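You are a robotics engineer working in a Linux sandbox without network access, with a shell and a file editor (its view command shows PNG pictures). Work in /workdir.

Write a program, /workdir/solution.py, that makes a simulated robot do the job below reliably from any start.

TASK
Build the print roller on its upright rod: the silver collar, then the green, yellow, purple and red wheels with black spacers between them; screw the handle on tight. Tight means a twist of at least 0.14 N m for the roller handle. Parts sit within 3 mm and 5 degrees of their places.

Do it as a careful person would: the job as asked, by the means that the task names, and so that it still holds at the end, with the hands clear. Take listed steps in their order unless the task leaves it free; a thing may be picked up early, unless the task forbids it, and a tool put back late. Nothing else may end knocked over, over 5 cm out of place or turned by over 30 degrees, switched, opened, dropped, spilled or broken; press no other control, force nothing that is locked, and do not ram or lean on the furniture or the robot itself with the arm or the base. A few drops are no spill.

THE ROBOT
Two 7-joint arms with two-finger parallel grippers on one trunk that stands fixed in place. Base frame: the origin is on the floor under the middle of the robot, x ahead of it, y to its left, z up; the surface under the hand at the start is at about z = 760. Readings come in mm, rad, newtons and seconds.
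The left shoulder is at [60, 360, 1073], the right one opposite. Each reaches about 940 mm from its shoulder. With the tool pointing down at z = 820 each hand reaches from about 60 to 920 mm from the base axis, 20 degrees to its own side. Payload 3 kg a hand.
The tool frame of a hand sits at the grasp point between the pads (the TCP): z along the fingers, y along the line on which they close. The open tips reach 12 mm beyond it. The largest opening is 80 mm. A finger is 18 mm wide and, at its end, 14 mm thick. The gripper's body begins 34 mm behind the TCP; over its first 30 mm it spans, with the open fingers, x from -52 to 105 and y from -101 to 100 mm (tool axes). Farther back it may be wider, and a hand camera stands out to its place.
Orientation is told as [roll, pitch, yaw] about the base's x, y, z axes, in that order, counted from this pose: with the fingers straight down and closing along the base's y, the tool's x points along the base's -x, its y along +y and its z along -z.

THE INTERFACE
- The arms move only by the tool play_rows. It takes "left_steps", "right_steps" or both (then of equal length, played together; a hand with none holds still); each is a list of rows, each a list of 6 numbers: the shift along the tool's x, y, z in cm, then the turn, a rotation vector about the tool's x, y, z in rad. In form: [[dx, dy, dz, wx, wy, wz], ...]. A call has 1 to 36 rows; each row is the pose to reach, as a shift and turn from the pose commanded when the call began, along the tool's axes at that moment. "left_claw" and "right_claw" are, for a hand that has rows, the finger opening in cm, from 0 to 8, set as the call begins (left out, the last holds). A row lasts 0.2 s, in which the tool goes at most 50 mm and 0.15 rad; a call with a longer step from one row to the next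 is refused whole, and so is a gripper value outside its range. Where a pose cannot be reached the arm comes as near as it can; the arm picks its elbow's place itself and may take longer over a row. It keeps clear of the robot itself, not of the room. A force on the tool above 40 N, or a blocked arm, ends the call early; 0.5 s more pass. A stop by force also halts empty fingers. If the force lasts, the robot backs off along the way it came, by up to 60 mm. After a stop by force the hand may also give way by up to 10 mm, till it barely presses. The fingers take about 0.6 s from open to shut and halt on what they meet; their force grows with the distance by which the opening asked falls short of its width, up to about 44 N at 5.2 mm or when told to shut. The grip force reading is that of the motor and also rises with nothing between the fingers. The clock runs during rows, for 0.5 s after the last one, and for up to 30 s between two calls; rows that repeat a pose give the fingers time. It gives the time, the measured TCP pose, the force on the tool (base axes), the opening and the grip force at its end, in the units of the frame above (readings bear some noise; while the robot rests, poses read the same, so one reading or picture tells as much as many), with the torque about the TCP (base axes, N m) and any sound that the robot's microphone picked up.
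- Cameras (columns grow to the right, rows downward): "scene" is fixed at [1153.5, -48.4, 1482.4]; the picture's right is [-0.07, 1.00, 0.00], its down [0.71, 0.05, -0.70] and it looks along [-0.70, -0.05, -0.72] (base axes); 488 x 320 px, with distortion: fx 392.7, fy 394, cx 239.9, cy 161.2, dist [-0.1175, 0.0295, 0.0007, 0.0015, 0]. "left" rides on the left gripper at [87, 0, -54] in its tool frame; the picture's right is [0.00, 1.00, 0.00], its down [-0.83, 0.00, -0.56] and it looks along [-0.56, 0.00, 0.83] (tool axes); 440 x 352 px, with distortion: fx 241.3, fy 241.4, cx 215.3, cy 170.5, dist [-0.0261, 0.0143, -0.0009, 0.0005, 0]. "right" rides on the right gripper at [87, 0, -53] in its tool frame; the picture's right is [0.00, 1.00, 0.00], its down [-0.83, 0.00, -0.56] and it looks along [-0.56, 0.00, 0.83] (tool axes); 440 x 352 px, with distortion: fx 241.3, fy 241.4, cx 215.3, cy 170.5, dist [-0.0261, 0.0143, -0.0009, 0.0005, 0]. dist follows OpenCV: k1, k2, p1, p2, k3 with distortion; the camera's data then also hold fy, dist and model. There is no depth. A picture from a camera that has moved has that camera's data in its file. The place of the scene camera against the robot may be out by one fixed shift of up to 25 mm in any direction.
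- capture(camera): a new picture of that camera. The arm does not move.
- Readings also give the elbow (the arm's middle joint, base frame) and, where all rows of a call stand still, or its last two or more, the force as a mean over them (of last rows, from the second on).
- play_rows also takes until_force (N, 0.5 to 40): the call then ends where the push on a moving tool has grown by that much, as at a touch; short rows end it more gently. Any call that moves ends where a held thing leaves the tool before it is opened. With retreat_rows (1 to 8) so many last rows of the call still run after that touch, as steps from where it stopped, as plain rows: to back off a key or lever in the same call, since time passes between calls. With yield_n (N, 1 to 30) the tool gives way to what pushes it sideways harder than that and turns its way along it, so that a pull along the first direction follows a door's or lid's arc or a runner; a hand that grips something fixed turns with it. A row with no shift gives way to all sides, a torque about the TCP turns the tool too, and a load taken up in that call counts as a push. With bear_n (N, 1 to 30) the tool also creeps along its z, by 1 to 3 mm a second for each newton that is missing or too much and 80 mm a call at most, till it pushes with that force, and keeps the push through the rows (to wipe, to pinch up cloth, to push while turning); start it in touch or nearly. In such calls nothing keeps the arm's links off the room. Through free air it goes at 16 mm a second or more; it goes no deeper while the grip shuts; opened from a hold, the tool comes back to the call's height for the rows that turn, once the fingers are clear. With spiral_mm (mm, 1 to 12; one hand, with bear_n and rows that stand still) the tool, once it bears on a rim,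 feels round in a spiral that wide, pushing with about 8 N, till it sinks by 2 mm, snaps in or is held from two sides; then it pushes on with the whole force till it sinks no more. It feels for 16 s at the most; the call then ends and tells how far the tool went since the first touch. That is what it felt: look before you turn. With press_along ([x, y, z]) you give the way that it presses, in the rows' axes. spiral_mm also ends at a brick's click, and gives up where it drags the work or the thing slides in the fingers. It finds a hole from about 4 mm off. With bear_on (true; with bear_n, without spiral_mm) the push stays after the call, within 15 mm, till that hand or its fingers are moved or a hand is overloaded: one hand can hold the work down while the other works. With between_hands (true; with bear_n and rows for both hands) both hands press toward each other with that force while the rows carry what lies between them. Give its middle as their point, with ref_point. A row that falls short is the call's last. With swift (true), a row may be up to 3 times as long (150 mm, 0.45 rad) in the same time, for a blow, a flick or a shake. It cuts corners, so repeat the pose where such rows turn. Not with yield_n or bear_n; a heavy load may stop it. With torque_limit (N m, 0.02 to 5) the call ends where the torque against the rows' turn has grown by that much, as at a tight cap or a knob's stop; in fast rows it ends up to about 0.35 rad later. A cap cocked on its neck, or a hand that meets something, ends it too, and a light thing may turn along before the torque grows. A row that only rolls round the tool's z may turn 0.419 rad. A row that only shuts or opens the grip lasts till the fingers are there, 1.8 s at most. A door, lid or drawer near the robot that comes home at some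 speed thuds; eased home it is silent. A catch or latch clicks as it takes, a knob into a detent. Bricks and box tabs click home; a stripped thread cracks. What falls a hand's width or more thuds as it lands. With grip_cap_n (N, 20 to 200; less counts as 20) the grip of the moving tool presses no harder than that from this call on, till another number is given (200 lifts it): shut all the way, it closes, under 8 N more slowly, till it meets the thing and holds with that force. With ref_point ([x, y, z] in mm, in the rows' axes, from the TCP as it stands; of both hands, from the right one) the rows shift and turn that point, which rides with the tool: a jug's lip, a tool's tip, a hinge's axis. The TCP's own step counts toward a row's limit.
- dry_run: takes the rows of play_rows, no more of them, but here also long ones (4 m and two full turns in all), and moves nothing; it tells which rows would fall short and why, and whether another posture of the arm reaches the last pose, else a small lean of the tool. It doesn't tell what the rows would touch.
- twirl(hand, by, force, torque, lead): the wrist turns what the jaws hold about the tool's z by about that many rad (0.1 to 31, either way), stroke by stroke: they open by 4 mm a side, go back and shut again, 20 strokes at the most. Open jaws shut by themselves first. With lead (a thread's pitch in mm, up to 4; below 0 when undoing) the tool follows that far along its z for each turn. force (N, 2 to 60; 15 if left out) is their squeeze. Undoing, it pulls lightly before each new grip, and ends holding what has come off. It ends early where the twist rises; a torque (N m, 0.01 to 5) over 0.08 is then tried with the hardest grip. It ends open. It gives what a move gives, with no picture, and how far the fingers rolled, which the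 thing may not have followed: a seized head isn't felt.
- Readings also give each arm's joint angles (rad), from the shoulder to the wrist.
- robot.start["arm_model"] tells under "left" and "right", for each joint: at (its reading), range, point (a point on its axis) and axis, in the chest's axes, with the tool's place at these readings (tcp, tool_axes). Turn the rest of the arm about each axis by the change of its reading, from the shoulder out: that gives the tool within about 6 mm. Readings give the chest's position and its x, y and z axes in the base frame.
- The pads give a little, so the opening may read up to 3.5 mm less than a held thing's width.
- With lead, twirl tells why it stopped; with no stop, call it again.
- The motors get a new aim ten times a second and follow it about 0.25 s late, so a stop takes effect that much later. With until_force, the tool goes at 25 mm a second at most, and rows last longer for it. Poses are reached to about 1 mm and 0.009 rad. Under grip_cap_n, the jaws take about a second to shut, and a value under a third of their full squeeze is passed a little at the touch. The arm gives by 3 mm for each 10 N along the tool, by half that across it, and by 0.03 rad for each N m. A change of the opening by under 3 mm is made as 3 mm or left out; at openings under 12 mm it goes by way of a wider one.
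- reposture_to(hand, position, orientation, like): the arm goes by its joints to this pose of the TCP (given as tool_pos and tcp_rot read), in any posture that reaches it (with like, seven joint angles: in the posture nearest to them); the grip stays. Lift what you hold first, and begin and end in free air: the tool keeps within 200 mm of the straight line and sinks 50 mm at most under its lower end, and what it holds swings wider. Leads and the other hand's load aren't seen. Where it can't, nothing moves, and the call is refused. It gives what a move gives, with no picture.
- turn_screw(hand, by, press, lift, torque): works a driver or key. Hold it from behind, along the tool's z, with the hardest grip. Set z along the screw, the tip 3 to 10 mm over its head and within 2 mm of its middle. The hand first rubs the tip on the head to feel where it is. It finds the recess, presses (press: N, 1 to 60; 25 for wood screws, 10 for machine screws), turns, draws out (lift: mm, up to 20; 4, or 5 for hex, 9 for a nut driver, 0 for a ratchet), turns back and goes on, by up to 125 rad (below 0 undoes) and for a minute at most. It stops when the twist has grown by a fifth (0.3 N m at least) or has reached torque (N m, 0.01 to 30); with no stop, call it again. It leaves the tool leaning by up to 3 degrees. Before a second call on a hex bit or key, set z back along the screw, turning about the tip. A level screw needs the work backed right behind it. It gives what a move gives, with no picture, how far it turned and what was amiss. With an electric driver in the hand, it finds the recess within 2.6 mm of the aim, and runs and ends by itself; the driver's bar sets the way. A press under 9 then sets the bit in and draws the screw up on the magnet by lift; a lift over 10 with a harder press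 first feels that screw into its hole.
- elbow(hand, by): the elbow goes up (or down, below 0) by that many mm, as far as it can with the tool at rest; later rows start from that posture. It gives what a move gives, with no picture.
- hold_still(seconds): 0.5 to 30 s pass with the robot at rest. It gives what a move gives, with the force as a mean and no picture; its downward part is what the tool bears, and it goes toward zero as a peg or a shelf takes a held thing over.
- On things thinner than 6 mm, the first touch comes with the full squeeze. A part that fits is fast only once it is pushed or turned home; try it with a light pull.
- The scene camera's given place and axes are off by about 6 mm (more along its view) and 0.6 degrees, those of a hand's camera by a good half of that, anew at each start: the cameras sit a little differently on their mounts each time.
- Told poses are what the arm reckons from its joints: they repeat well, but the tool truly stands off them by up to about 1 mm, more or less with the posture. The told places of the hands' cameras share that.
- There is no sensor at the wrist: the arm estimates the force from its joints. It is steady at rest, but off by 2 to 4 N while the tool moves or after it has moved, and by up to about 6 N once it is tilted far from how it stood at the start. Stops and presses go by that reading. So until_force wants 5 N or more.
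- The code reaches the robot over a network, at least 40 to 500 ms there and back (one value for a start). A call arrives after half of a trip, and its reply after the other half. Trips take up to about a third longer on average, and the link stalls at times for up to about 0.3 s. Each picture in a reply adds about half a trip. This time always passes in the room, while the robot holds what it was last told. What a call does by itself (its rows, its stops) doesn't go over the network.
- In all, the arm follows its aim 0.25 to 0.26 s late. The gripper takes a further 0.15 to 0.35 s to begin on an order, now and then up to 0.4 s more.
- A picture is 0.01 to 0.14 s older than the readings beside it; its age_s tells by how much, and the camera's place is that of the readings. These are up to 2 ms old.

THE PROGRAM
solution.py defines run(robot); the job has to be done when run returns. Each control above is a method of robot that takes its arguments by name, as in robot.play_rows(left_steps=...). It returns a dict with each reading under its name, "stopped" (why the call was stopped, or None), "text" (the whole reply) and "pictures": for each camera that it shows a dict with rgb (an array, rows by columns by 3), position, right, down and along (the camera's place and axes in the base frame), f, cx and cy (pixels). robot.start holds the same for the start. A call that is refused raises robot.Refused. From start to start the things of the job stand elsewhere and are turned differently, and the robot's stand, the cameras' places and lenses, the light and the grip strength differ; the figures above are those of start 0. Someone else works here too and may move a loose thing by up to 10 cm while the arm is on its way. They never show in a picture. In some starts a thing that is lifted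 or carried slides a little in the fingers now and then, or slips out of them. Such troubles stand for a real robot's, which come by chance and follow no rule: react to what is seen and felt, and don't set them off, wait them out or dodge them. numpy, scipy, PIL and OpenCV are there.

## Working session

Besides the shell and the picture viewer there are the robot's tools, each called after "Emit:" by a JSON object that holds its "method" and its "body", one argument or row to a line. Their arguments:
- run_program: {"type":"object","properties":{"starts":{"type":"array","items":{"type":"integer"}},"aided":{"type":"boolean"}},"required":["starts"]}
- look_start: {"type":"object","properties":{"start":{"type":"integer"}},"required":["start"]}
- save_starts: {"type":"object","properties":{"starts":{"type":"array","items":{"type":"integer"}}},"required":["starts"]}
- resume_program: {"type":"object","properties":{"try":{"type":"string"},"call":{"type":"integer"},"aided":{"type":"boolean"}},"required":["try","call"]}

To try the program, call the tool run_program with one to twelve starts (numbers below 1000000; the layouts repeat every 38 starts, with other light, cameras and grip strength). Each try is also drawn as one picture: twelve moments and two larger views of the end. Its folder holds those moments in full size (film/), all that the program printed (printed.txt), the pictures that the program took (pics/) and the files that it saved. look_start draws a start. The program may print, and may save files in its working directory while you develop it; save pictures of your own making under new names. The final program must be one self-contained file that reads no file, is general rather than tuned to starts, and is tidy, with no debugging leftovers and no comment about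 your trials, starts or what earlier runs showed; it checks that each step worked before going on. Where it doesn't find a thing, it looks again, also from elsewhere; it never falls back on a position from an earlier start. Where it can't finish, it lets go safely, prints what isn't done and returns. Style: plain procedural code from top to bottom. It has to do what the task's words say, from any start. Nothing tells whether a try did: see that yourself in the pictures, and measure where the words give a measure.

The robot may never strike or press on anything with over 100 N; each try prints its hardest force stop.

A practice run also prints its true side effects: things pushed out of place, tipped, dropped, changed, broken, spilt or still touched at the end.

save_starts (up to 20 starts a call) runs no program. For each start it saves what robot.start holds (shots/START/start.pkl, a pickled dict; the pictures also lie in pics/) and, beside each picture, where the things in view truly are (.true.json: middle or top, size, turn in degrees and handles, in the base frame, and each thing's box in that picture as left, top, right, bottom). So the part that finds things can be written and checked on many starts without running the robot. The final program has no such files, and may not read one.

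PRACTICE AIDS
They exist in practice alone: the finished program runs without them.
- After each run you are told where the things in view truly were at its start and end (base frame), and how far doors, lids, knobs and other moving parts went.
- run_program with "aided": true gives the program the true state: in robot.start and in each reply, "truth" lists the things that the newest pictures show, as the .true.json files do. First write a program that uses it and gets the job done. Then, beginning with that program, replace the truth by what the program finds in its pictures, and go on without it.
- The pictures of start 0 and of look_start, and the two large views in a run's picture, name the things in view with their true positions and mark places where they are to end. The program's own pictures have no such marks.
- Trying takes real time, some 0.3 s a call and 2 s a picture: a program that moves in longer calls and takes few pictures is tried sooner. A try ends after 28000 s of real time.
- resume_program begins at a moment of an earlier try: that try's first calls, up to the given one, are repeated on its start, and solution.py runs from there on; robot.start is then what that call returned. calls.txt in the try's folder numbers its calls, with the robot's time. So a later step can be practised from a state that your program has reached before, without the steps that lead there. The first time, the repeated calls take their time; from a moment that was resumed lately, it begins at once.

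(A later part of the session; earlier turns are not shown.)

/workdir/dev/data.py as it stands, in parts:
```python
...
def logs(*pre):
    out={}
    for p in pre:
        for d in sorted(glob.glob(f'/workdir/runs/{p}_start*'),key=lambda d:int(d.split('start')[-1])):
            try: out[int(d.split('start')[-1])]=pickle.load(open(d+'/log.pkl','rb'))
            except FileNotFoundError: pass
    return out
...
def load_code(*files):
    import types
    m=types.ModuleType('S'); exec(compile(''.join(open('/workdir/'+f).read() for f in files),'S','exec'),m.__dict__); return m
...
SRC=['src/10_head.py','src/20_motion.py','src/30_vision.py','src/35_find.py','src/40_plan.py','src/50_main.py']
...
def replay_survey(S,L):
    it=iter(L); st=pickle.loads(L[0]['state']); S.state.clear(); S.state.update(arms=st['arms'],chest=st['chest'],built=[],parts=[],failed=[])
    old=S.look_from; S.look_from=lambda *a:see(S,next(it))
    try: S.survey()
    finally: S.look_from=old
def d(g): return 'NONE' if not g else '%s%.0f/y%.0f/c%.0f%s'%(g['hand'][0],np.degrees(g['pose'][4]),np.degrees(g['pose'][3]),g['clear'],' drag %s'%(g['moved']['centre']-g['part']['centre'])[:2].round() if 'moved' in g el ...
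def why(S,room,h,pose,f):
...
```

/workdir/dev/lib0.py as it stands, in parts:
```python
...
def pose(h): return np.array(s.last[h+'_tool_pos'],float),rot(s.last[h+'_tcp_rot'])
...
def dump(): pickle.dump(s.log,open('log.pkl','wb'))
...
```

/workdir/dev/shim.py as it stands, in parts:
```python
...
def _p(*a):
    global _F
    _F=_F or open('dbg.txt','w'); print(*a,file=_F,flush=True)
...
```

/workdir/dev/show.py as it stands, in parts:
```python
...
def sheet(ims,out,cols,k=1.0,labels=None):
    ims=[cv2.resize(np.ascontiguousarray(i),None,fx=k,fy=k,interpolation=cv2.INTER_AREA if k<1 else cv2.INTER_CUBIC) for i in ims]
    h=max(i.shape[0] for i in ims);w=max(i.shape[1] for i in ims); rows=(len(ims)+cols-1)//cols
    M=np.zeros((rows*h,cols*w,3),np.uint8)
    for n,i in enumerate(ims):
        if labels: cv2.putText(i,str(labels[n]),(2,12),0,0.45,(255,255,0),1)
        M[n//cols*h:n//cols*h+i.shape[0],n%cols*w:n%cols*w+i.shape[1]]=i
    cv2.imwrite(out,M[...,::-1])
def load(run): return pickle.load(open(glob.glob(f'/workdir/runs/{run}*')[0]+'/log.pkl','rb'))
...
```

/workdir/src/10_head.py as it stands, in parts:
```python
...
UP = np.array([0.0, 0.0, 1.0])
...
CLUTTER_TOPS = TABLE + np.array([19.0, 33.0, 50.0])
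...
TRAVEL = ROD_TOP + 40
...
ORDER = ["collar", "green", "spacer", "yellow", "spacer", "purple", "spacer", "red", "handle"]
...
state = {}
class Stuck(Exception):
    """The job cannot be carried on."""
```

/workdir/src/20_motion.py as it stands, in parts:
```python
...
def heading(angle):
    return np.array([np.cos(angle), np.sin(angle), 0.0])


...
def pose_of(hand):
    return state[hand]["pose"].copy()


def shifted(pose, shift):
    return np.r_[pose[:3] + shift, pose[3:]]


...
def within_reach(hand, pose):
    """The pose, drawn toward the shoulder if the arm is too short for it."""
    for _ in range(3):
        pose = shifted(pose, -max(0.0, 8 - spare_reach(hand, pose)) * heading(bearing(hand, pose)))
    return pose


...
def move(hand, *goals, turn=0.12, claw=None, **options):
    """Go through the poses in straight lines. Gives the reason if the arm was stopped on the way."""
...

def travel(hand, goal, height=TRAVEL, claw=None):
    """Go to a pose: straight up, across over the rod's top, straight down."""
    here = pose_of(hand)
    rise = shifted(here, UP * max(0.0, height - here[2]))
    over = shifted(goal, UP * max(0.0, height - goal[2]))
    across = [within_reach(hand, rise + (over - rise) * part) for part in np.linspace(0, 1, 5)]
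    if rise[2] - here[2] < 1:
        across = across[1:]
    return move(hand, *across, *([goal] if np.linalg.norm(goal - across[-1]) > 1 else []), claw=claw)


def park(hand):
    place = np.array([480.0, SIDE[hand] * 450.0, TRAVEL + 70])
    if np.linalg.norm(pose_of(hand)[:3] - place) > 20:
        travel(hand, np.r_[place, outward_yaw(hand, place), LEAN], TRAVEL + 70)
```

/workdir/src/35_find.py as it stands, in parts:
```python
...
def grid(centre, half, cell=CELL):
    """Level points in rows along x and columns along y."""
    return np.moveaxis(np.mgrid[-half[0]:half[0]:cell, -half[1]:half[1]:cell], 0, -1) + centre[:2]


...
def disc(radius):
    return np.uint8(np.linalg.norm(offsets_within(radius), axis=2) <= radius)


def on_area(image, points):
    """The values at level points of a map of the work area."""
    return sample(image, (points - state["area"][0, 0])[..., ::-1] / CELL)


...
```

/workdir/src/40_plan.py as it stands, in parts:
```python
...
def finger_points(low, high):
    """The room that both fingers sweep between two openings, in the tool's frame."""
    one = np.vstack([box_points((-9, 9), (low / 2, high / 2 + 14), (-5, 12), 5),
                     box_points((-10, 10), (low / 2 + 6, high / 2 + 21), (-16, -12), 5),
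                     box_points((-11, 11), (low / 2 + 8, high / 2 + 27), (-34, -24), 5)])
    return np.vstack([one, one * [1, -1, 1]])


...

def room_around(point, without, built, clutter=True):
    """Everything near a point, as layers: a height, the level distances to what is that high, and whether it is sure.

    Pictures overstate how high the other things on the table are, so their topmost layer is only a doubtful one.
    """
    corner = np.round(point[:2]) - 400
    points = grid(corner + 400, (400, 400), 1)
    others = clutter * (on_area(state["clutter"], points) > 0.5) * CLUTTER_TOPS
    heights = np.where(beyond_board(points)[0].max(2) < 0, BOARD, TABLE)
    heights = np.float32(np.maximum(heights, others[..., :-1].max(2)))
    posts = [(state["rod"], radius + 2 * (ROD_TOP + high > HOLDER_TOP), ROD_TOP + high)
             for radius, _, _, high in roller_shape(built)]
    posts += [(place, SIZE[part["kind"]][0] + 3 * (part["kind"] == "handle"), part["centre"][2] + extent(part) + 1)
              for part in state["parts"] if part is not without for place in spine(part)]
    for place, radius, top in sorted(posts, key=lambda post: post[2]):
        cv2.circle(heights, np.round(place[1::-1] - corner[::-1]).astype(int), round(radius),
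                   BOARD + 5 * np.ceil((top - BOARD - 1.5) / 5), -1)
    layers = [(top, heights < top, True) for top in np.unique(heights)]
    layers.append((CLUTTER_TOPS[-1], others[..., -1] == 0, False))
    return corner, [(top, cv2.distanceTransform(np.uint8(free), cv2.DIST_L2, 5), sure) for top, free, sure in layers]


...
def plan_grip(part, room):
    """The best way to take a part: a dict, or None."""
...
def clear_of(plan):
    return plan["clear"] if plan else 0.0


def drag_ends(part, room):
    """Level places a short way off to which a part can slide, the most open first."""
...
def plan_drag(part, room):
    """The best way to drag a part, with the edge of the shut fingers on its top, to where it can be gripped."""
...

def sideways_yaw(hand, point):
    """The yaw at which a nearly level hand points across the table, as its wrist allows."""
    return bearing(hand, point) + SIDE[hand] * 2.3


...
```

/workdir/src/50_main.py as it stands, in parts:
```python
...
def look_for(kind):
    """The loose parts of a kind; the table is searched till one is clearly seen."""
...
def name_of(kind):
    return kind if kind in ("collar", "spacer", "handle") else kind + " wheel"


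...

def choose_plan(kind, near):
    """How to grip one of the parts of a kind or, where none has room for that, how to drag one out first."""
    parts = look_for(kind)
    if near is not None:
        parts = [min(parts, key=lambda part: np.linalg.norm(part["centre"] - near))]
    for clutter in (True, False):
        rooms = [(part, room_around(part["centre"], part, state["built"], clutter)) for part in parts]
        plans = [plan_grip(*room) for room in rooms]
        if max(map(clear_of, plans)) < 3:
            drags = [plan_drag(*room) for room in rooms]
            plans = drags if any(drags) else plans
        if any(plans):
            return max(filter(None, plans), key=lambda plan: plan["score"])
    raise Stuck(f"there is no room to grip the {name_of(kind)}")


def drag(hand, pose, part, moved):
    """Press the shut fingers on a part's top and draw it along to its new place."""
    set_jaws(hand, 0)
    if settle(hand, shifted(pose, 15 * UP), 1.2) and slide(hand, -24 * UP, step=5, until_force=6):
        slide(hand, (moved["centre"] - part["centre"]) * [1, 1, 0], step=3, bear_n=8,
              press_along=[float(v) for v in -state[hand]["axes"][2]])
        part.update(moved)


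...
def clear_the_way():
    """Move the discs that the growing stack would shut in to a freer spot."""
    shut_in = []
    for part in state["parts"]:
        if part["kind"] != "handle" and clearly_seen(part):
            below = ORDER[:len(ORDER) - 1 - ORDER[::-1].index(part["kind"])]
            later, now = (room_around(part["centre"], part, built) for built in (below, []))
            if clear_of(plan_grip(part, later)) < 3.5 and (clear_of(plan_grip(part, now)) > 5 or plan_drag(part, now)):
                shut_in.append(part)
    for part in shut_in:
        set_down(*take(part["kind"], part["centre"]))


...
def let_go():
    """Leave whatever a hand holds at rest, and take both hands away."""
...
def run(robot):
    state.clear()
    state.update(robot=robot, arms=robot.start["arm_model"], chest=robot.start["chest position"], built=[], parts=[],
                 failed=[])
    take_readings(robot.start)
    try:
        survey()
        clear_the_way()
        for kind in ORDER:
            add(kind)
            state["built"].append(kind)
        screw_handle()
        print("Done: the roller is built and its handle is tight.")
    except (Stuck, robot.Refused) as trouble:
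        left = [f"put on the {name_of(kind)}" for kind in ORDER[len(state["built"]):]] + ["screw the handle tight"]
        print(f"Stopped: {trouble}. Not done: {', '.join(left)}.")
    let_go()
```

```bash
cd /workdir; cat dev/shim.py; cat dev/data.py; cat dev/build.sh; cat /tmp/dr.py; cat dev/pl.py; ls runs | tail -5; ls runs/019*
```

```text
# ---- development only
import pickle as _pk, time as _tm, sys as _sys, traceback as _tb
_F=None
def _p(*a):
    global _F
    _F=_F or open('dbg.txt','w'); print(*a,file=_F,flush=True)
def _where():
    f=_sys._getframe(2); n=[]
    while f:
        c=f.f_code.co_name
        if c[0] not in '_<' and c not in('play','move','look','run','f','w','travel') and f.f_globals is globals(): n.append(c)
        f=f.f_back
    return '<'.join(n[:3])
_r=lambda v,k=1:np.round(np.asarray(v,float),k).tolist()
class _Log:
    def __init__(s,robot):
        s.r=robot; s.Refused=robot.Refused; s.start=robot.start; s.log=[]; s.truth=robot.start.get('truth') or []; s.last=robot.start; s.n=0
    def _read(s,r): return {k:v for k,v in r.items() if k not in('pictures','truth','arm_model','text')}
    def __getattr__(s,name):
        def f(**kw):
            s.n+=1; tag=_where()
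            r=getattr(s.r,name)(**kw)
            if name=='capture':
                s.truth=r.get('truth') or []
                c=kw['camera']; s.log.append(dict(tag=tag,n=s.n,cam=c,pic=dict(r['pictures'][c]),truth=r.get('truth'),read=s._read(s.last),
                    state=_pk.dumps({k:v for k,v in state.items() if k not in('robot','area','on_table','reply','clutter')})))
                _p(' #%d pic%d'%(s.n,len(s.log)-1),c,tag)
            elif name!='dry_run':
                s.last=r
                h=kw.get('hand') or ('left' if 'left_steps' in kw else 'right')
                extra=[l[:150] for l in r['text'].split('\n') if l.split(':')[0] not in r or l.startswith(('fingers','strokes','sound'))]
                extra=[l for l in extra if not l.startswith('stopped')]
                _p('  #%d t%.0f'%(s.n,r['clock']),h[0],tag,r[h+'_tool_pos'],_r(r[h+'_tcp_rot'],2),'F',r[h+'_ft_force'],'Tz',r[h+'_wrist_torque'][2],'gap',r[h+'_finger_gap'],('STOP '+r['stopped'][:130]) if r['stopped'] else '',extra or '')
            return r
        return f
def _true(kind,p):
    T=[t for t in state['robot'].truth if t['name']=={'collar':'collar','spacer':'spacer ring','handle':'roller handle','rod':'roller rod'}.get(kind,'print wheel')]
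    if not T: return 'no truth'
    t=min(T,key=lambda t:np.linalg.norm(np.array(t['centre'])-p)); return 'err %s tilt %s'%(_r(p-t['centre']),t['tilt'])
def _wrap(name,after):
    g=globals()[name]
    def w(*a,**k):
        r=g(*a,**k); after(r,*a,**k); return r
    globals()[name]=w
_wrap('move',lambda r,h,*g,**k:r=='fell short' and _p('SHORT',h,_r(g[-1],2),_r(pose_of(h),2)))
_wrap('calibrate',lambda r,h,p:_p('CAL',h,_r(r,2),_r(state[h].get('mount',0))))
_wrap('measure_rod',lambda r,*a:_p('ROD',r,_r(state['rod']),_true('rod',state['rod']-[0,0,102])))
_wrap('note_parts',lambda r,v:_p('PARTS',' '.join('%s%.2f(%.0f,%.0f)'%(p['kind'][0],p['score'],*p['centre'][:2]) for p in state['parts'])))
_wrap('choose_plan',lambda g,*a:_p('GRIP' if 'moved' not in g else 'DRAG to %s'%_r(g['moved']['centre']),g['part']['kind'],g['hand'],_r(g['pose'],2),'clear %.1f score %.2f'%(g['clear'],g['part']['score']),_r(g['part']['axis'],2),_true(g['part']['kind'],g['part']['centre'])))
_wrap('measure_held',lambda r,h,held,v:_p('HELD',held['kind'],r,_r(held['offset']),'pitch %.0f'%np.degrees(upright_pitch(held['axis'])),'tilt %.0f'%np.degrees(np.arccos((state[h]['axes']@held['axis'])[2])),_true(held['kind'],pose_of(h)[:3]+state[h]['axes']@held['offset'])))
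_wrap('tops_the_stack',lambda r,h,k:_p('TOP',k,r is not None and (_r(r),_true(k,r))))
_wrap('plan_rest',lambda r,*a:_p('REST',_r(r,2)))
_wrap('handle_middle',lambda r,h:_p('HANDLE',_r(r),_true('handle',r),[(t['name'],t['yaw'],t['foot_top_z']) for t in state['robot'].truth if t['name'] in('roller handle','roller rod')]))
_wrap('turn_till_tight',lambda r,*a:_p('TURNED',r))
_run=run
def run(robot):
    robot=_Log(robot); t0=_tm.time()
    try: _run(robot)
    finally:
        _pk.dump(robot.log,open('log.pkl','wb')); print('real %.0f s, cpu %.0f s, %d pictures'%(_tm.time()-t0,_tm.process_time(),len(robot.log)))
import pickle,glob,re,numpy as np,sys
sys.path.insert(0,'/workdir'); sys.path.insert(0,'/workdir/dev')
from show import sheet
def logs(*pre):
    out={}
    for p in pre:
        for d in sorted(glob.glob(f'/workdir/runs/{p}_start*'),key=lambda d:int(d.split('start')[-1])):
            try: out[int(d.split('start')[-1])]=pickle.load(open(d+'/log.pkl','rb'))
            except FileNotFoundError: pass
    return out
def parts_of(truth):
    out=[]; W=sorted([t for t in truth if t['name']=='print wheel'],key=lambda t:t['centre'][1])
    for t in truth:
        k={'collar':'collar','spacer ring':'spacer','roller handle':'handle','print wheel':'wheel'}.get(t['name'])
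        if k: out.append((k,np.array(t['centre']),t['tilt']))
    return out
def rod_of(L):
    return next(np.array(t['centre']) for l in L for t in l['truth'] or [] if t['name']=='roller rod')
def layout(L):
    P=[]
    for l in L:
        if l['tag'] in('high','low'):
            for p in parts_of(l['truth']):
                if all(q[0]!=p[0] or np.linalg.norm(q[1]-p[1])>12 for q in P): P.append(p)
    W=sorted([p for p in P if p[0]=='wheel'],key=lambda p:p[1][1])
    return [p for p in P if p[0]!='wheel']+[(k,*p[1:]) for k,p in zip(['green','purple','red','yellow'],W)]
def load_code(*files):
    import types
    m=types.ModuleType('S'); exec(compile(''.join(open('/workdir/'+f).read() for f in files),'S','exec'),m.__dict__); return m
def setup(S,l):
    S.take_readings(l['read'])
def calib(S,L):
    S.state.clear(); out=[]
    for l in L:
        if l['tag']=='high': setup(S,l); out.append(S.calibrate(l['cam'],l['pic']))
    return out
SRC=['src/10_head.py','src/20_motion.py','src/30_vision.py','src/35_find.py','src/40_plan.py','src/50_main.py']
class Fake:
    def capture(s,camera): return {'pictures':{camera:s.pic}}
def see(S,l):
    setup(S,l); f=Fake(); f.pic=l['pic']; S.state['robot']=f; return S.look(l['cam'])
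def draw(S,v,parts,k=2):
    import cv2
    im=cv2.resize((v['rgb']*255*(0.6+0.4*v['open'][...,None])).astype(np.uint8),None,fx=k,fy=k,interpolation=cv2.INTER_CUBIC)
    for p in parts:
        P,t,w=S.outline(p.get('shape') or S.SHAPE[p['kind']],p['centre'][None],p['axis'][None],v['eye'])
        for u in (S.project(v,P[w])+0.5)*k: cv2.circle(im,(int(u[0]),int(u[1])),0 if k<3 else 1,(255,0,255),-1)
        u=S.project(v,p['centre'])*k; cv2.putText(im,'%s %.2f'%(p['kind'][:2],p['score']),(int(u[0])+10,int(u[1])),0,0.45,(255,255,255),1)
    return im
def start(S,L):
    S.state.clear(); S.state.update(built=[],parts=[],failed=[])
    V=[see(S,l) for l in L if l['tag']=='high']
    S.state['board']=S.find_board(V); S.state['rod']=S.find_rod(V); S.note_table(V); return V
def crop(S,v,f,half=48,out=190):
    import cv2
    u=S.project(v,f['centre']); r=half*241/np.linalg.norm(v['eye']-f['centre']); k=out/2/r
    M=np.float32([[k,0,out/2-k*u[0]],[0,k,out/2-k*u[1]]])
    im=(np.clip(cv2.warpAffine(v['rgb']*(0.6+0.4*v['open'][...,None]),M,(out,out),flags=cv2.INTER_CUBIC),0,1)*255).astype(np.uint8)
    P,t,w=S.outline(f.get('shape') or S.SHAPE[f['kind']],f['centre'][None],f['axis'][None],v['eye'])
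    for q in (S.project(v,P[w])-u)*k+out/2: cv2.circle(im,(int(round(q[0])),int(round(q[1]))),0,(255,0,255),-1); 
    return im
def replay_survey(S,L):
    it=iter(L); st=pickle.loads(L[0]['state']); S.state.clear(); S.state.update(arms=st['arms'],chest=st['chest'],built=[],parts=[],failed=[])
    old=S.look_from; S.look_from=lambda *a:see(S,next(it))
    try: S.survey()
    finally: S.look_from=old
def d(g): return 'NONE' if not g else '%s%.0f/y%.0f/c%.0f%s'%(g['hand'][0],np.degrees(g['pose'][4]),np.degrees(g['pose'][3]),g['clear'],' drag %s'%(g['moved']['centre']-g['part']['centre'])[:2].round() if 'moved' in g else '')
def why(S,room,h,pose,f):
    axes=S.tool_axes(*pose[3:]); B=S.arm_balls(h,pose); out=[]
    for n,P,sk in(('f',f,12),('b',S.BODY,1.5)):
        for (be,ab,g,su),L in zip(S.distances(room,pose[:3]+P@axes.T),room[1]):
            v=np.maximum(be,ab*(sk if g else 1))
            if su: out.append((round(float(v.min())),n,int(L[0]),P[v.argmin()].astype(int).tolist()))
    for (be,ab,g,su),L in zip(S.distances(room,B),room[1]):
        v=np.hypot(be,np.maximum(ab,0))-B[:,3]-3; out.append((round(float(v.min())),'a',int(L[0]),int(v.argmin())))
    return min(out,key=lambda o:o[0])
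#!/bin/bash
cd /workdir; cat "$@" > solution.py; python3 -c "import solution"
import sys,time; sys.path.insert(0,'/workdir/dev')
from data import *
import cv2
S=load_code(*SRC); D=logs('019'); ims=[]
seen={}
for s,L in D.items():
    for l in L:
        for t in l['truth']:
            if 'roller' not in t['name'] and t['name'] not in('collar','spacer ring','print wheel'): seen[t['name']]=((np.array(t['centre'])-rod_of(L))[:2].tolist(),{k:v for k,v in t.items() if k not in('name','box','centre','camera') and 'box' not in k})
print(seen)
for s in (22,14):
    replay_survey(S,D[s])
    part=max(S.state['parts'],key=lambda p:p['centre'][0]*(p['kind']=='spacer')); room=S.room_around(part['centre'],part,[])
    top = part["centre"] + part["axis"] * (5 + np.array([16, 16, 0]))
    poses = [np.r_[top - S.tool_axes(yaw, pitch) @ [-9, 0, 12], yaw, pitch] for yaw in S.YAWS for pitch in S.DRAG_PITCHES]
    shut,apart=S.finger_points(0,0),S.finger_points(40,40)
    C=sorted([(why(S,room,h,p,shut),h[0],*np.degrees(p[3:]).round().astype(int).tolist(),int(S.spare_reach(h,p))) for m,h,p in S.ranked(poses,lambda p:0)],key=lambda c:-c[0][0])
    print(s,(part['centre']-S.state['rod']).round()[:2],part['axis'].round(2),C[:4]); print('   ends',[((m['centre']-part['centre'])[:2].round().astype(int).tolist(),d(S.plan_grip(m,room))) for m in S.drag_ends(part,room)[:12]],d(S.plan_drag(part,room)))
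    im=np.zeros((800,800),np.uint8)
    for t,dd,su in room[1][-1:]+room[1][:-1]:
        if t>760: im[dd==0]=min(255,(t-760)*4+30) if su else 40
    cv2.circle(im,(400,400),14,255,1); ims.append(cv2.cvtColor(im[300:580,200:600],cv2.COLOR_GRAY2RGB))
sheet(ims,'/tmp/a.png',2,1,[22,14])
import sys,time; sys.path.insert(0,'/workdir/dev')
from data import *
import cv2; cv2.setNumThreads(1)
from multiprocessing import Pool
S=load_code(*SRC)
def d(g): return 'NONE' if not g else '%s%.0f/y%.0f/c%.0f%s'%(g['hand'][0],np.degrees(g['pose'][4]),np.degrees(g['pose'][3]),g['clear'],' drag %s'%(g['moved']['centre']-g['part']['centre'])[:2].round() if 'moved' in g else '')
def job(s):
    S.state.clear(); S.state.update(pickle.load(open('/tmp/state%d.pkl'%s,'rb'))); msg='%d'%s; t0=time.time(); O=S.ORDER
    R=lambda p,b,c=True:S.room_around(p['centre'],p,b,c)
    for part in [p for p in S.state['parts'] if p['kind']!='handle']:
        later=S.plan_grip(part,R(part,O[:len(O)-1-O[::-1].index(part['kind'])]))
        if later is None or later['clear']<4: msg+=' [%s later %s now %s noclutter %s %s]'%(part['kind'],d(later),d(S.plan_grip(part,R(part,[]))),d(S.plan_grip(part,R(part,[],False))),d(S.plan_drag(part,R(part,[]))))
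    for kind in O:
        G=[g for g in (S.plan_grip(p,R(p,S.state['built'])) for p in S.state['parts'] if p['kind']==kind) if g]
        g=max(G,key=lambda g:g['score']) if G else None
        if g: S.state['parts']=[p for p in S.state['parts'] if p is not g['part']]
        if not g or g['clear']<8 or abs(g['pose'][4]-S.LEAN)>0.01: msg+=' %s:%s'%(kind[0],d(g))
        S.state['built'].append(kind)
    return msg+' t%.0f'%(time.time()-t0)
if __name__=='__main__':
    for m in Pool(2).map(job,sorted(int(re.findall(r'\d+',f)[-1]) for f in glob.glob('/tmp/state*.pkl'))): print(m)
018_start9
019_start14
019_start19
019_start22
019_start9
runs/019_start14:
calls.txt
dbg.txt
film
film.png
log.pkl
pics
printed.txt
solution.py

runs/019_start19:
calls.txt
dbg.txt
film
film.png
log.pkl
pics
printed.txt
solution.py

runs/019_start22:
calls.txt
dbg.txt
film
film.png
log.pkl
pics
printed.txt
solution.py

runs/019_start9:
calls.txt
dbg.txt
film
film.png
log.pkl
pics
printed.txt
solution.py
```

View /tmp/a.png

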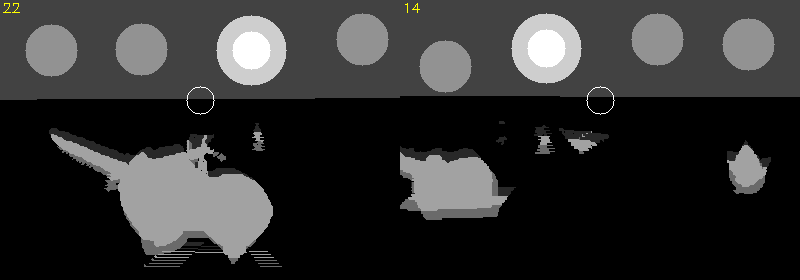

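```bash
cd /workdir; grep -v "^ " runs/019_start9/dbg.txt | grep -v PARTS | cut -c1-170; grep -v "^ " runs/019_start14/dbg.txt | grep -v PARTS | cut -c1-170; ls runs/019_start22/pics | head -30
```

```text
CAL left 0.86 [-0.3, 0.6, 0.5]
CAL right 0.86 [-0.1, -0.3, -4.8]
ROD True [645.9, 49.8, 972.0] err [0.9, -0.2, 0.0] tilt 0
DRAG to [738.8, 115.3, 765.0] spacer left [707.62, 44.64, 790.05, 1.05, 0.52] clear 4.0 score 0.73 [0.46, 0.01, 0.89] err [-0.2, -2.0, -0.3] tilt 31
DRAG to [739.1, 117.1, 765.0] spacer left [709.55, 46.14, 790.69, 1.05, 0.52] clear 4.5 score 0.70 [0.54, -0.01, 0.84] err [0.1, -0.1, 0.6] tilt 31
GRIP spacer left [739.11, 117.15, 776.09, 1.19, 0.52] clear 5.0 score 0.70 [0.0, 0.0, 1.0] err [40.1, 69.1, -6.0] tilt 31
DRAG to [750.8, 127.2, 765.0] spacer left [709.93, 56.36, 784.96, 1.05, 0.52] clear 4.5 score 0.86 [0.0, 0.0, 1.0] err [-0.2, 0.9, 0.1] tilt 0
DRAG to [750.4, 126.6, 765.0] spacer left [710.66, 58.12, 784.96, 1.19, 0.7] clear 4.5 score 0.82 [0.0, 0.0, 1.0] err [-0.6, 0.4, -0.0] tilt 0
GRIP spacer left [750.36, 126.64, 776.09, 1.33, 0.52] clear 14.4 score 0.82 [0.0, 0.0, 1.0] err [39.4, 69.6, 0.0] tilt 0
GRIP spacer left [751.29, 126.27, 776.09, 1.33, 0.52] clear 14.4 score 0.82 [0.0, 0.0, 1.0] err [0.3, 0.3, -0.0] tilt 0
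HELD spacer True [-6.0, 0.1, 9.6] pitch 32 tilt 2 err [-0.3, 0.2, -1.2] tilt 0
REST [508.86, 260.41, 785.36, -3.12, 0.55]
CAL left 0.88 [-0.3, 1.2, -1.8]
CAL right 0.89 [1.4, 0.8, -4.9]
ROD True [695.0, 49.7, 972.0] err [-0.0, -0.3, 0.0] tilt 0
DRAG to [804.7, 159.8, 765.0] spacer left [757.36, 102.22, 790.56, 1.33, 0.52] clear 4.5 score 0.58 [0.51, -0.01, 0.86] err [0.1, 0.2, -0.6] tilt 38
DRAG to [786.4, 173.2, 765.0] spacer left [758.57, 100.05, 791.01, 1.33, 0.38] clear 4.5 score 0.75 [0.62, -0.01, 0.78] err [-0.6, -0.1, 0.6] tilt 38
GRIP spacer left [786.44, 173.18, 776.09, -3.14, 0.52] clear 4.5 score 0.75 [0.0, 0.0, 1.0] err [39.4, 69.2, -7.0] tilt 38
SHORT left [786.44, 173.18, 821.09, -3.14, 0.52] [731.5, 186.4, 1011.4, -0.35, 0.43]
GRIP spacer left [785.55, 170.19, 776.09, -2.86, 0.52] clear 4.5 score 0.79 [0.0, 0.0, 1.0] err [0.6, -0.8, 0.0] tilt 0
GRIP spacer left [785.18, 170.05, 776.13, -2.86, 0.52] clear 4.5 score 0.84 [0.0, 0.0, 1.0] err [0.2, -1.0, 0.0] tilt 0
HELD spacer True [-5.9, 1.6, 10.0] pitch 31 tilt 1 err [-0.1, 0.2, -1.0] tilt 0
REST [557.21, 221.55, 785.74, -3.17, 0.54]
000_left.json
000_left.png
000_right.json
000_right.png
000_scene.json
000_scene.png
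007_left.json
007_left.png
011_right.json
011_right.png
014_right.json
014_right.png
018_left.json
018_left.png
021_left.json
021_left.png
025_right.json
025_right.png
027_right.json
027_right.png
```

```bash
cd /workdir; cat > /tmp/v.py <<'E'
import sys; sys.path.insert(0,'/workdir/dev')
from data import *
D=logs('019'); L=D[22]
sheet([l['pic']['rgb'] for l in L[:7]]+[np.array(__import__('PIL.Image').Image.open('/workdir/runs/019_start22/pics/000_scene.png').convert('RGB').resize((440,352)))],'/tmp/a.png',4,1)
E
python3 /tmp/v.py; python3 /tmp/dr.py
```

```text
{'bottle cap': ([125.0, 200.0], {'size': [28.0, 28.0, 13.0], 'yaw': -90.0, 'tilt': 0, 'foot_top_z': [760.0, 773.0]}), 'sponge': ([135.0, -560.0], {'corners': [[821.0, -596.0, 789.0], [797.0, -509.0, 763.0], [739.0, -524.0, 789.0], [763.0, -611.0, 789.0]], 'top_z': 792.0}), 'wide flat paintbrush': ([118.0, -120.0], {'size': [187.0, 9.0, 8.0], 'yaw': 65.0, 'tilt': 1, 'foot_top_z': [788.0, 800.0]}), 'spare mixing cup': ([165.0, -305.0], {'size': [85.0, 85.0, 30.0], 'yaw': -50.0, 'tilt': 0, 'foot_top_z': [760.0, 790.0]}), 'mixing cup': ([137.0, -86.0], {'size': [85.0, 85.0, 30.0], 'yaw': -90.0, 'tilt': 0, 'foot_top_z': [760.0, 791.0]}), 'violet paint jar': ([160.0, -17.0], {'size': [31.0, 31.0, 38.0], 'yaw': -98.0, 'tilt': 0, 'foot_top_z': [760.0, 798.0]}), 'grass painting': ([166.0, 0.0], {'corners': [[888.0, -104.0, 760.0], [887.0, 105.0, 760.0], [737.0, 103.0, 760.0], [740.0, -108.0, 760.0]], 'top_z': 760.0, 'own_corners': [[737.0, 103.0, 760.0], [740.0, -108.0, 760.0], [888.0, -104.0, 760.0], [887.0, 105.0, 760.0]], 'lies_open': 1.0}), 'blank drawing sheet': ([150.0, 385.0], {'corners': [[876.0, 285.0, 760.0], [861.0, 495.0, 760.0], [714.0, 485.0, 760.0], [729.0, 275.0, 760.0]], 'top_z': 760.0, 'own_corners': [[714.0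, 485.0, 760.0], [729.0, 275.0, 760.0], [876.0, 285.0, 760.0], [861.0, 495.0, 760.0]], 'lies_open': 1.0}), 'paint jar lid': ([195.0, 215.0], {'size': [29.0, 29.0, 10.0], 'yaw': -70.0, 'tilt': 180, 'foot_top_z': [760.0, 770.0]}), 'round paintbrush': ([177.0, -400.0], {'size': [180.0, 6.0, 6.0], 'yaw': 0.0, 'tilt': 6, 'foot_top_z': [759.0, 782.0]}), 'fine liner brush': ([176.0, -440.0], {'size': [177.0, 5.0, 5.0], 'yaw': 0.0, 'tilt': 6, 'foot_top_z': [759.0, 781.0]}), 'white paint jar': ([270.0, 185.0], {'size': [31.0, 31.0, 38.0], 'yaw': -80.0, 'tilt': 0, 'foot_top_z': [760.0, 798.0]})}
22 [ 50. -51.] [0.64 0.02 0.77] [((8, 'f', 793, [-10, 9, -12]), 'r', -12, 22, 16), ((6, 'a', 974, 24), 'r', -4, 22, 11), ((5, 'f', 789, [-9, 14, -5]), 'r', -60, 22, 68), ((5, 'f', 789, [-9, 14, 0]), 'r', -68, 22, 78)]
   ends [([19, -46], 'r15/y172/c3'), ([30, -74], 'r15/y172/c4'), ([31, -39], 'NONE'), ([18, -24], 'r-12/y-4/c2'), ([15, 26], 'NONE'), ([22, 21], 'NONE')] NONE
14 [52. 55.] [ 0.51 -0.01  0.86] [((7, 'f', 779, [-9, -14, 12]), 'l', 68, 30, 42), ((7, 'f', 779, [-4, -14, 7]), 'l', 68, 40, 33), ((6, 'f', 789, [0, -14, 0]), 'l', 76, 22, 57), ((6, 'f', 789, [0, -14, 3]), 'l', 76, 30, 55)]
   ends [([58, 56], 'l30/y-180/c4'), ([40, 69], 'l30/y-180/c4'), ([19, 78], 'l15/y-180/c4'), ([71, 38], 'l30/y-172/c2'), ([25, 43], 'l15/y-180/c4'), ([12, 49], 'l15/y-172/c3'), ([36, 35], 'l30/y76/c5'), ([15, 26], 'l-12/y4/c2'), ([22, 21], 'NONE'), ([44, 23], 'l30/y68/c8'), ([26, 14], 'NONE'), ([11, -28], 'NONE')] l30/y76/c4 drag [58. 56.]
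```

View /workdir/runs/019_start22/film.png

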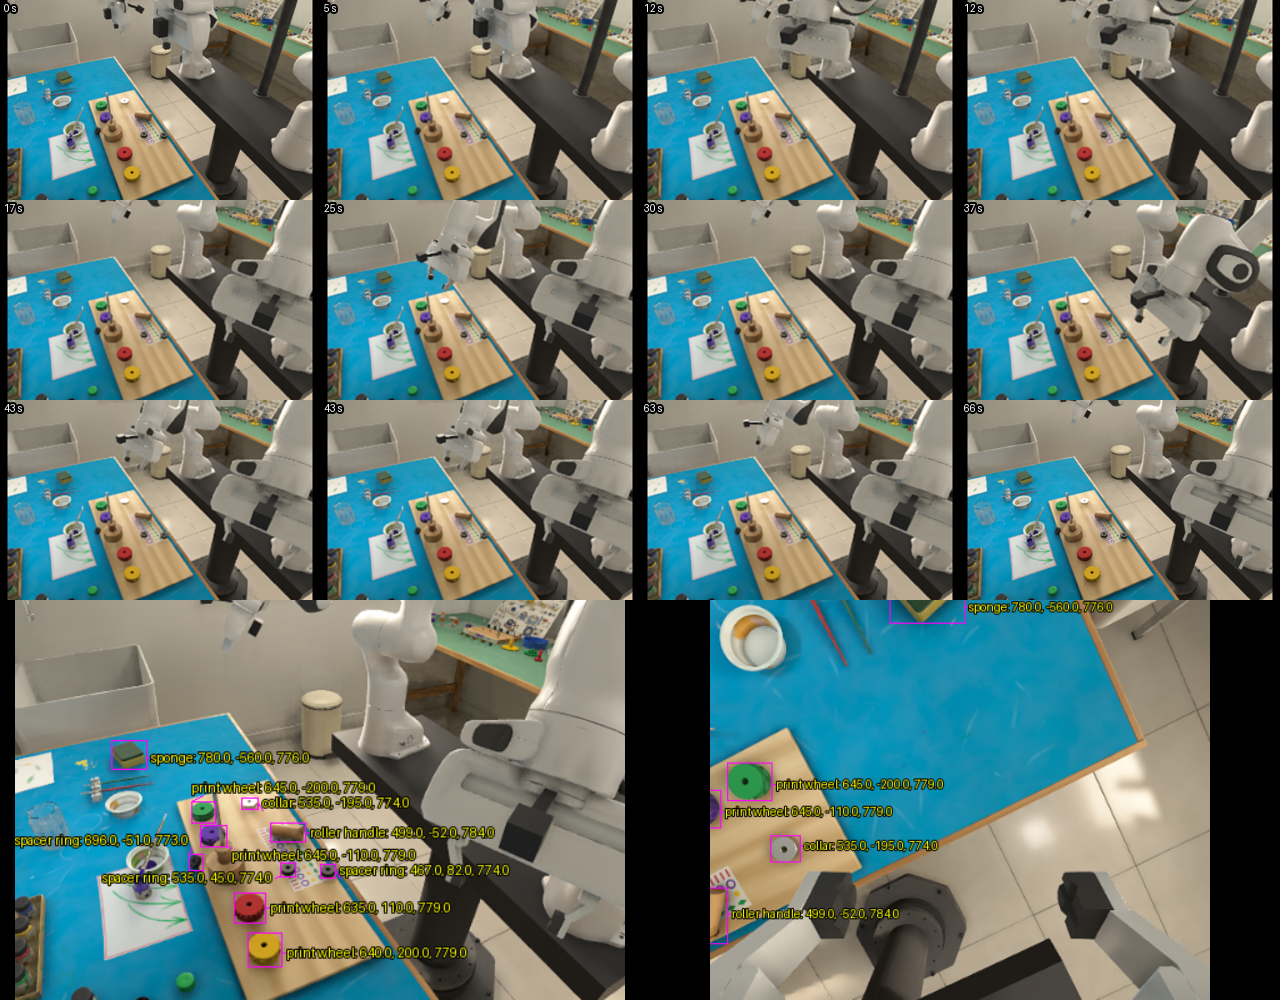

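```bash
cd /workdir; cat > /tmp/dr2.py <<'E'
import sys,time; sys.path.insert(0,'/workdir/dev')
from data import *
S=load_code(*SRC); D=logs('019')
replay_survey(S,D[22])
pickle.dump({k:v for k,v in S.state.items() if k!='robot'},open('/tmp/live22.pkl','wb'))
part=max(S.state['parts'],key=lambda p:p['centre'][0]*(p['kind']=='spacer'))
allp=list(S.state['parts'])
for gone,built in (([],[]),(['purple'],[]),(['purple','green','yellow','collar'],S.ORDER[:6])):
  for cl in (True,False):
    S.state['parts']=[p for p in allp if p['kind'] not in gone]
    room=S.room_around(part['centre'],part,built,cl)
    print(gone,len(built),cl,d(S.plan_grip(part,room)),d(S.plan_drag(part,room)),[((m['centre']-part['centre'])[:2].round().astype(int).tolist(),d(S.plan_grip(m,room))) for m in S.drag_ends(part,room)[:3]])
E
python3 /tmp/dr2.py
```

```text
[] 0 True r30/y-20/c2 NONE [([19, -46], 'r15/y172/c3'), ([30, -74], 'r15/y172/c4'), ([31, -39], 'NONE')]
[] 0 False r30/y-20/c8 r30/y-68/c14 drag [ 49. -63.] [([49, -63], 'r30/y156/c6'), ([65, -47], 'r30/y180/c14'), ([75, -27], 'r30/y180/c13')]
['purple'] 0 True r30/y-20/c2 NONE [([19, -46], 'r15/y172/c3'), ([30, -74], 'r30/y172/c4'), ([31, -39], 'NONE')]
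['purple'] 0 False r30/y-20/c8 r30/y-68/c14 drag [ 49. -63.] [([49, -63], 'r30/y172/c14'), ([65, -47], 'r30/y180/c14'), ([30, -74], 'r30/y164/c6')]
['purple', 'green', 'yellow', 'collar'] 6 True NONE NONE [([19, -46], 'NONE'), ([30, -74], 'r-12/y172/c3'), ([31, -39], 'NONE')]
['purple', 'green', 'yellow', 'collar'] 6 False r-23/y164/c2 r40/y-68/c5 drag [ 49. -63.] [([49, -63], 'r30/y-68/c12'), ([65, -47], 'r30/y-76/c14'), ([30, -74], 'r40/y204/c8')]
```

```bash
cd /workdir; python3 - <<'E'
import re
p='src/40_plan.py'; s=open(p).read()
old=s[s.index('def room_around'):s.index('    heights = np.where(beyond_board')]
new='''def room_around(point, without, built, shrink=0):
    """Everything near a point, as layers: a height, the level distances to what is that high, and whether it is sure.

    Pictures overstate the size of the other things on the table: their topmost layer is only a doubtful one,
    and they may be shrunk by some mm.
    """
    corner = np.round(point[:2]) - 400
    points = grid(corner + 400, (400, 400), 1)
    others = (on_area(cv2.erode(state["clutter"], disc(shrink)), points) > 0.5) * CLUTTER_TOPS
'''
s=s.replace(old,new)
s=s.replace('''def sideways_yaw(hand, point):''','''def plan_take(parts, shrinks):
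    """How to grip one of these parts or, where none has room for that, how to drag one out first; or None."""
    for shrink in shrinks:
        rooms = [(part, room_around(part["centre"], part, state["built"], shrink)) for part in parts]
        plans = [plan_grip(*room) for room in rooms]
        if max(map(clear_of, plans)) < 3:
            drags = [plan_drag(*room) for room in rooms]
            plans = drags if any(drags) else plans
        if any(plans):
            return max(filter(None, plans), key=lambda plan: plan["score"])
    return None


def sideways_yaw(hand, point):''')
open(p,'w').write(s)
p='src/50_main.py'; s=open(p).read()
old=s[s.index('def choose_plan'):s.index('def drag(')]
new='''def choose_plan(kind, near):
    """How to take a loose part of a kind: the one nearest to a place, if that is given."""
    parts = look_for(kind)
    if near is not None:
        parts = [min(parts, key=lambda part: np.linalg.norm(part["centre"] - near))]
    plan = plan_take(parts, (0, 5, 12, 40))
    if plan is None:
        raise Stuck(f"there is no room to grip the {name_of(kind)}")
    return plan


'''
s=s.replace(old,new)
old=s[s.index('            later, now = (room_around'):s.index('                shut_in.append(part)')]
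new='''            later = clear_of(plan_grip(part, room_around(part["centre"], part, below)))
            if later < 3.5 and clear_of(plan_take([part], (0, 5))) > later + 1.4:
'''
s=s.replace(old,new)
open(p,'w').write(s)
E
cat > /tmp/dr2.py <<'E'
import sys,time; sys.path.insert(0,'/workdir/dev')
from data import *
import cv2
S=load_code(*SRC); S.state.update(pickle.load(open('/tmp/live22.pkl','rb')))
print(S.disc(0).shape,S.disc(5).shape)
part=max(S.state['parts'],key=lambda p:p['centre'][0]*(p['kind']=='spacer'))
seen=S.state['clutter'].copy(); A=S.state['area']-S.state['rod'][:2]
true=np.zeros_like(seen)
true[np.linalg.norm(A-[137,-86],axis=2)<43,:2]=1; true[np.linalg.norm(A-[160,-17],axis=2)<17,:]=1
u=(A-[118,-120])@S.heading(np.radians(65))[:2]; v=(A-[118,-120])@S.heading(np.radians(155))[:2]; true[(abs(u)<94)&(abs(v)<5),:]=1
S.state['clutter']=true; troom=S.room_around(part['centre'],part,[]); print('true',d(S.plan_grip(part,troom)),d(S.plan_drag(part,troom))); S.state['clutter']=seen
for sh in (0,5,12,40):
    room=S.room_around(part['centre'],part,[],sh); g=S.plan_grip(part,room); dr=S.plan_drag(part,room)
    f=S.finger_points(28,g['opening'])
    print(sh,d(g),g['pose'].round(2),g['opening'],why(S,room,g['hand'],g['pose'],f),why(S,troom,g['hand'],g['pose'],f),d(dr))
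E
python3 /tmp/dr2.py
```

```text
(1, 1) (7, 7)
true r30/y-20/c2 NONE
0 r30/y-20/c2 [ 6.9534e+02 -4.9680e+01  7.8509e+02 -3.5000e-01  5.2000e-01] 48.0 (2, 'b', 793, [-52, -16, -41]) (2, 'b', 793, [-52, -16, -41]) NONE
5 r30/y-20/c2 [ 6.9534e+02 -4.9680e+01  7.8509e+02 -3.5000e-01  5.2000e-01] 48.0 (2, 'b', 793, [-52, -9, -41]) (2, 'b', 793, [-52, -16, -41]) r22/y-60/c4 drag [ 19. -46.]
12 r30/y-20/c2 [ 6.9534e+02 -4.9680e+01  7.8509e+02 -3.5000e-01  5.2000e-01] 48.0 (2, 'b', 793, [-52, 3, -41]) (2, 'b', 793, [-52, -16, -41]) r22/y-60/c4 drag [ 19. -46.]
40 r30/y-20/c8 [ 6.9534e+02 -4.9680e+01  7.8509e+02 -3.5000e-01  5.2000e-01] 48.0 (8, 'b', 974, [106, 15, -48]) (2, 'b', 793, [-52, -16, -41]) r30/y-68/c14 drag [ 49. -63.]
```

```bash
cd /workdir; python3 - <<'E'
p='src/20_motion.py'; s=open(p).read()
old=s[s.index('def travel('):s.index('def park(')]
new='''def travel(hand, goal, height=TRAVEL, claw=None):
    """Go to a pose: straight up, across over the rod's top, straight down. Wide turns are made with the hand upright."""
    here = pose_of(hand)
    rise, over = (shifted(pose, UP * max(0.0, height - pose[2])) for pose in (here, goal))
    across = np.linspace(rise, over, 9 if abs(goal[3] - here[3]) > 2 else 5)
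    if len(across) > 5:
        across[2:-2, 4] = np.minimum(across[2:-2, 4], 0)
    across = [within_reach(hand, pose) for pose in across[int(rise[2] - here[2] < 1):]]
    return move(hand, *across, *([goal] if np.linalg.norm(goal - across[-1]) > 1 else []), claw=claw)


'''
s=s.replace(old,new); open(p,'w').write(s)
p='src/50_main.py'; s=open(p).read()
old=s[s.index('    except (Stuck, robot.Refused) as trouble:'):]
new='''    except Exception as trouble:
        left = [f"put on the {name_of(kind)}" for kind in ORDER[len(state["built"]):]] + ["screw the handle tight"]
        print(f"Stopped: {trouble}. Not done: {', '.join(left)}.")
    try:
        let_go()
    except (Stuck, robot.Refused) as trouble:
        print(f"The hands could not be taken clear: {trouble}.")
'''
s=s.replace(old,new); open(p,'w').write(s)
p='dev/shim.py'; s=open(p).read()
s=s.replace("_run=run\n","""def _trace(name):
    g=globals()[name]
    def w(*a,**k):
        try: return g(*a,**k)
        except Exception:
            _p('EXC',_tb.format_exc()[-900:]); raise
    globals()[name]=w
for _n in ('survey','clear_the_way','add','screw_handle','let_go'): _trace(_n)
_run=run
""")
open(p,'w').write(s)
E
dev/build.sh src/*.py dev/shim.py
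```

```text
(no output)
```

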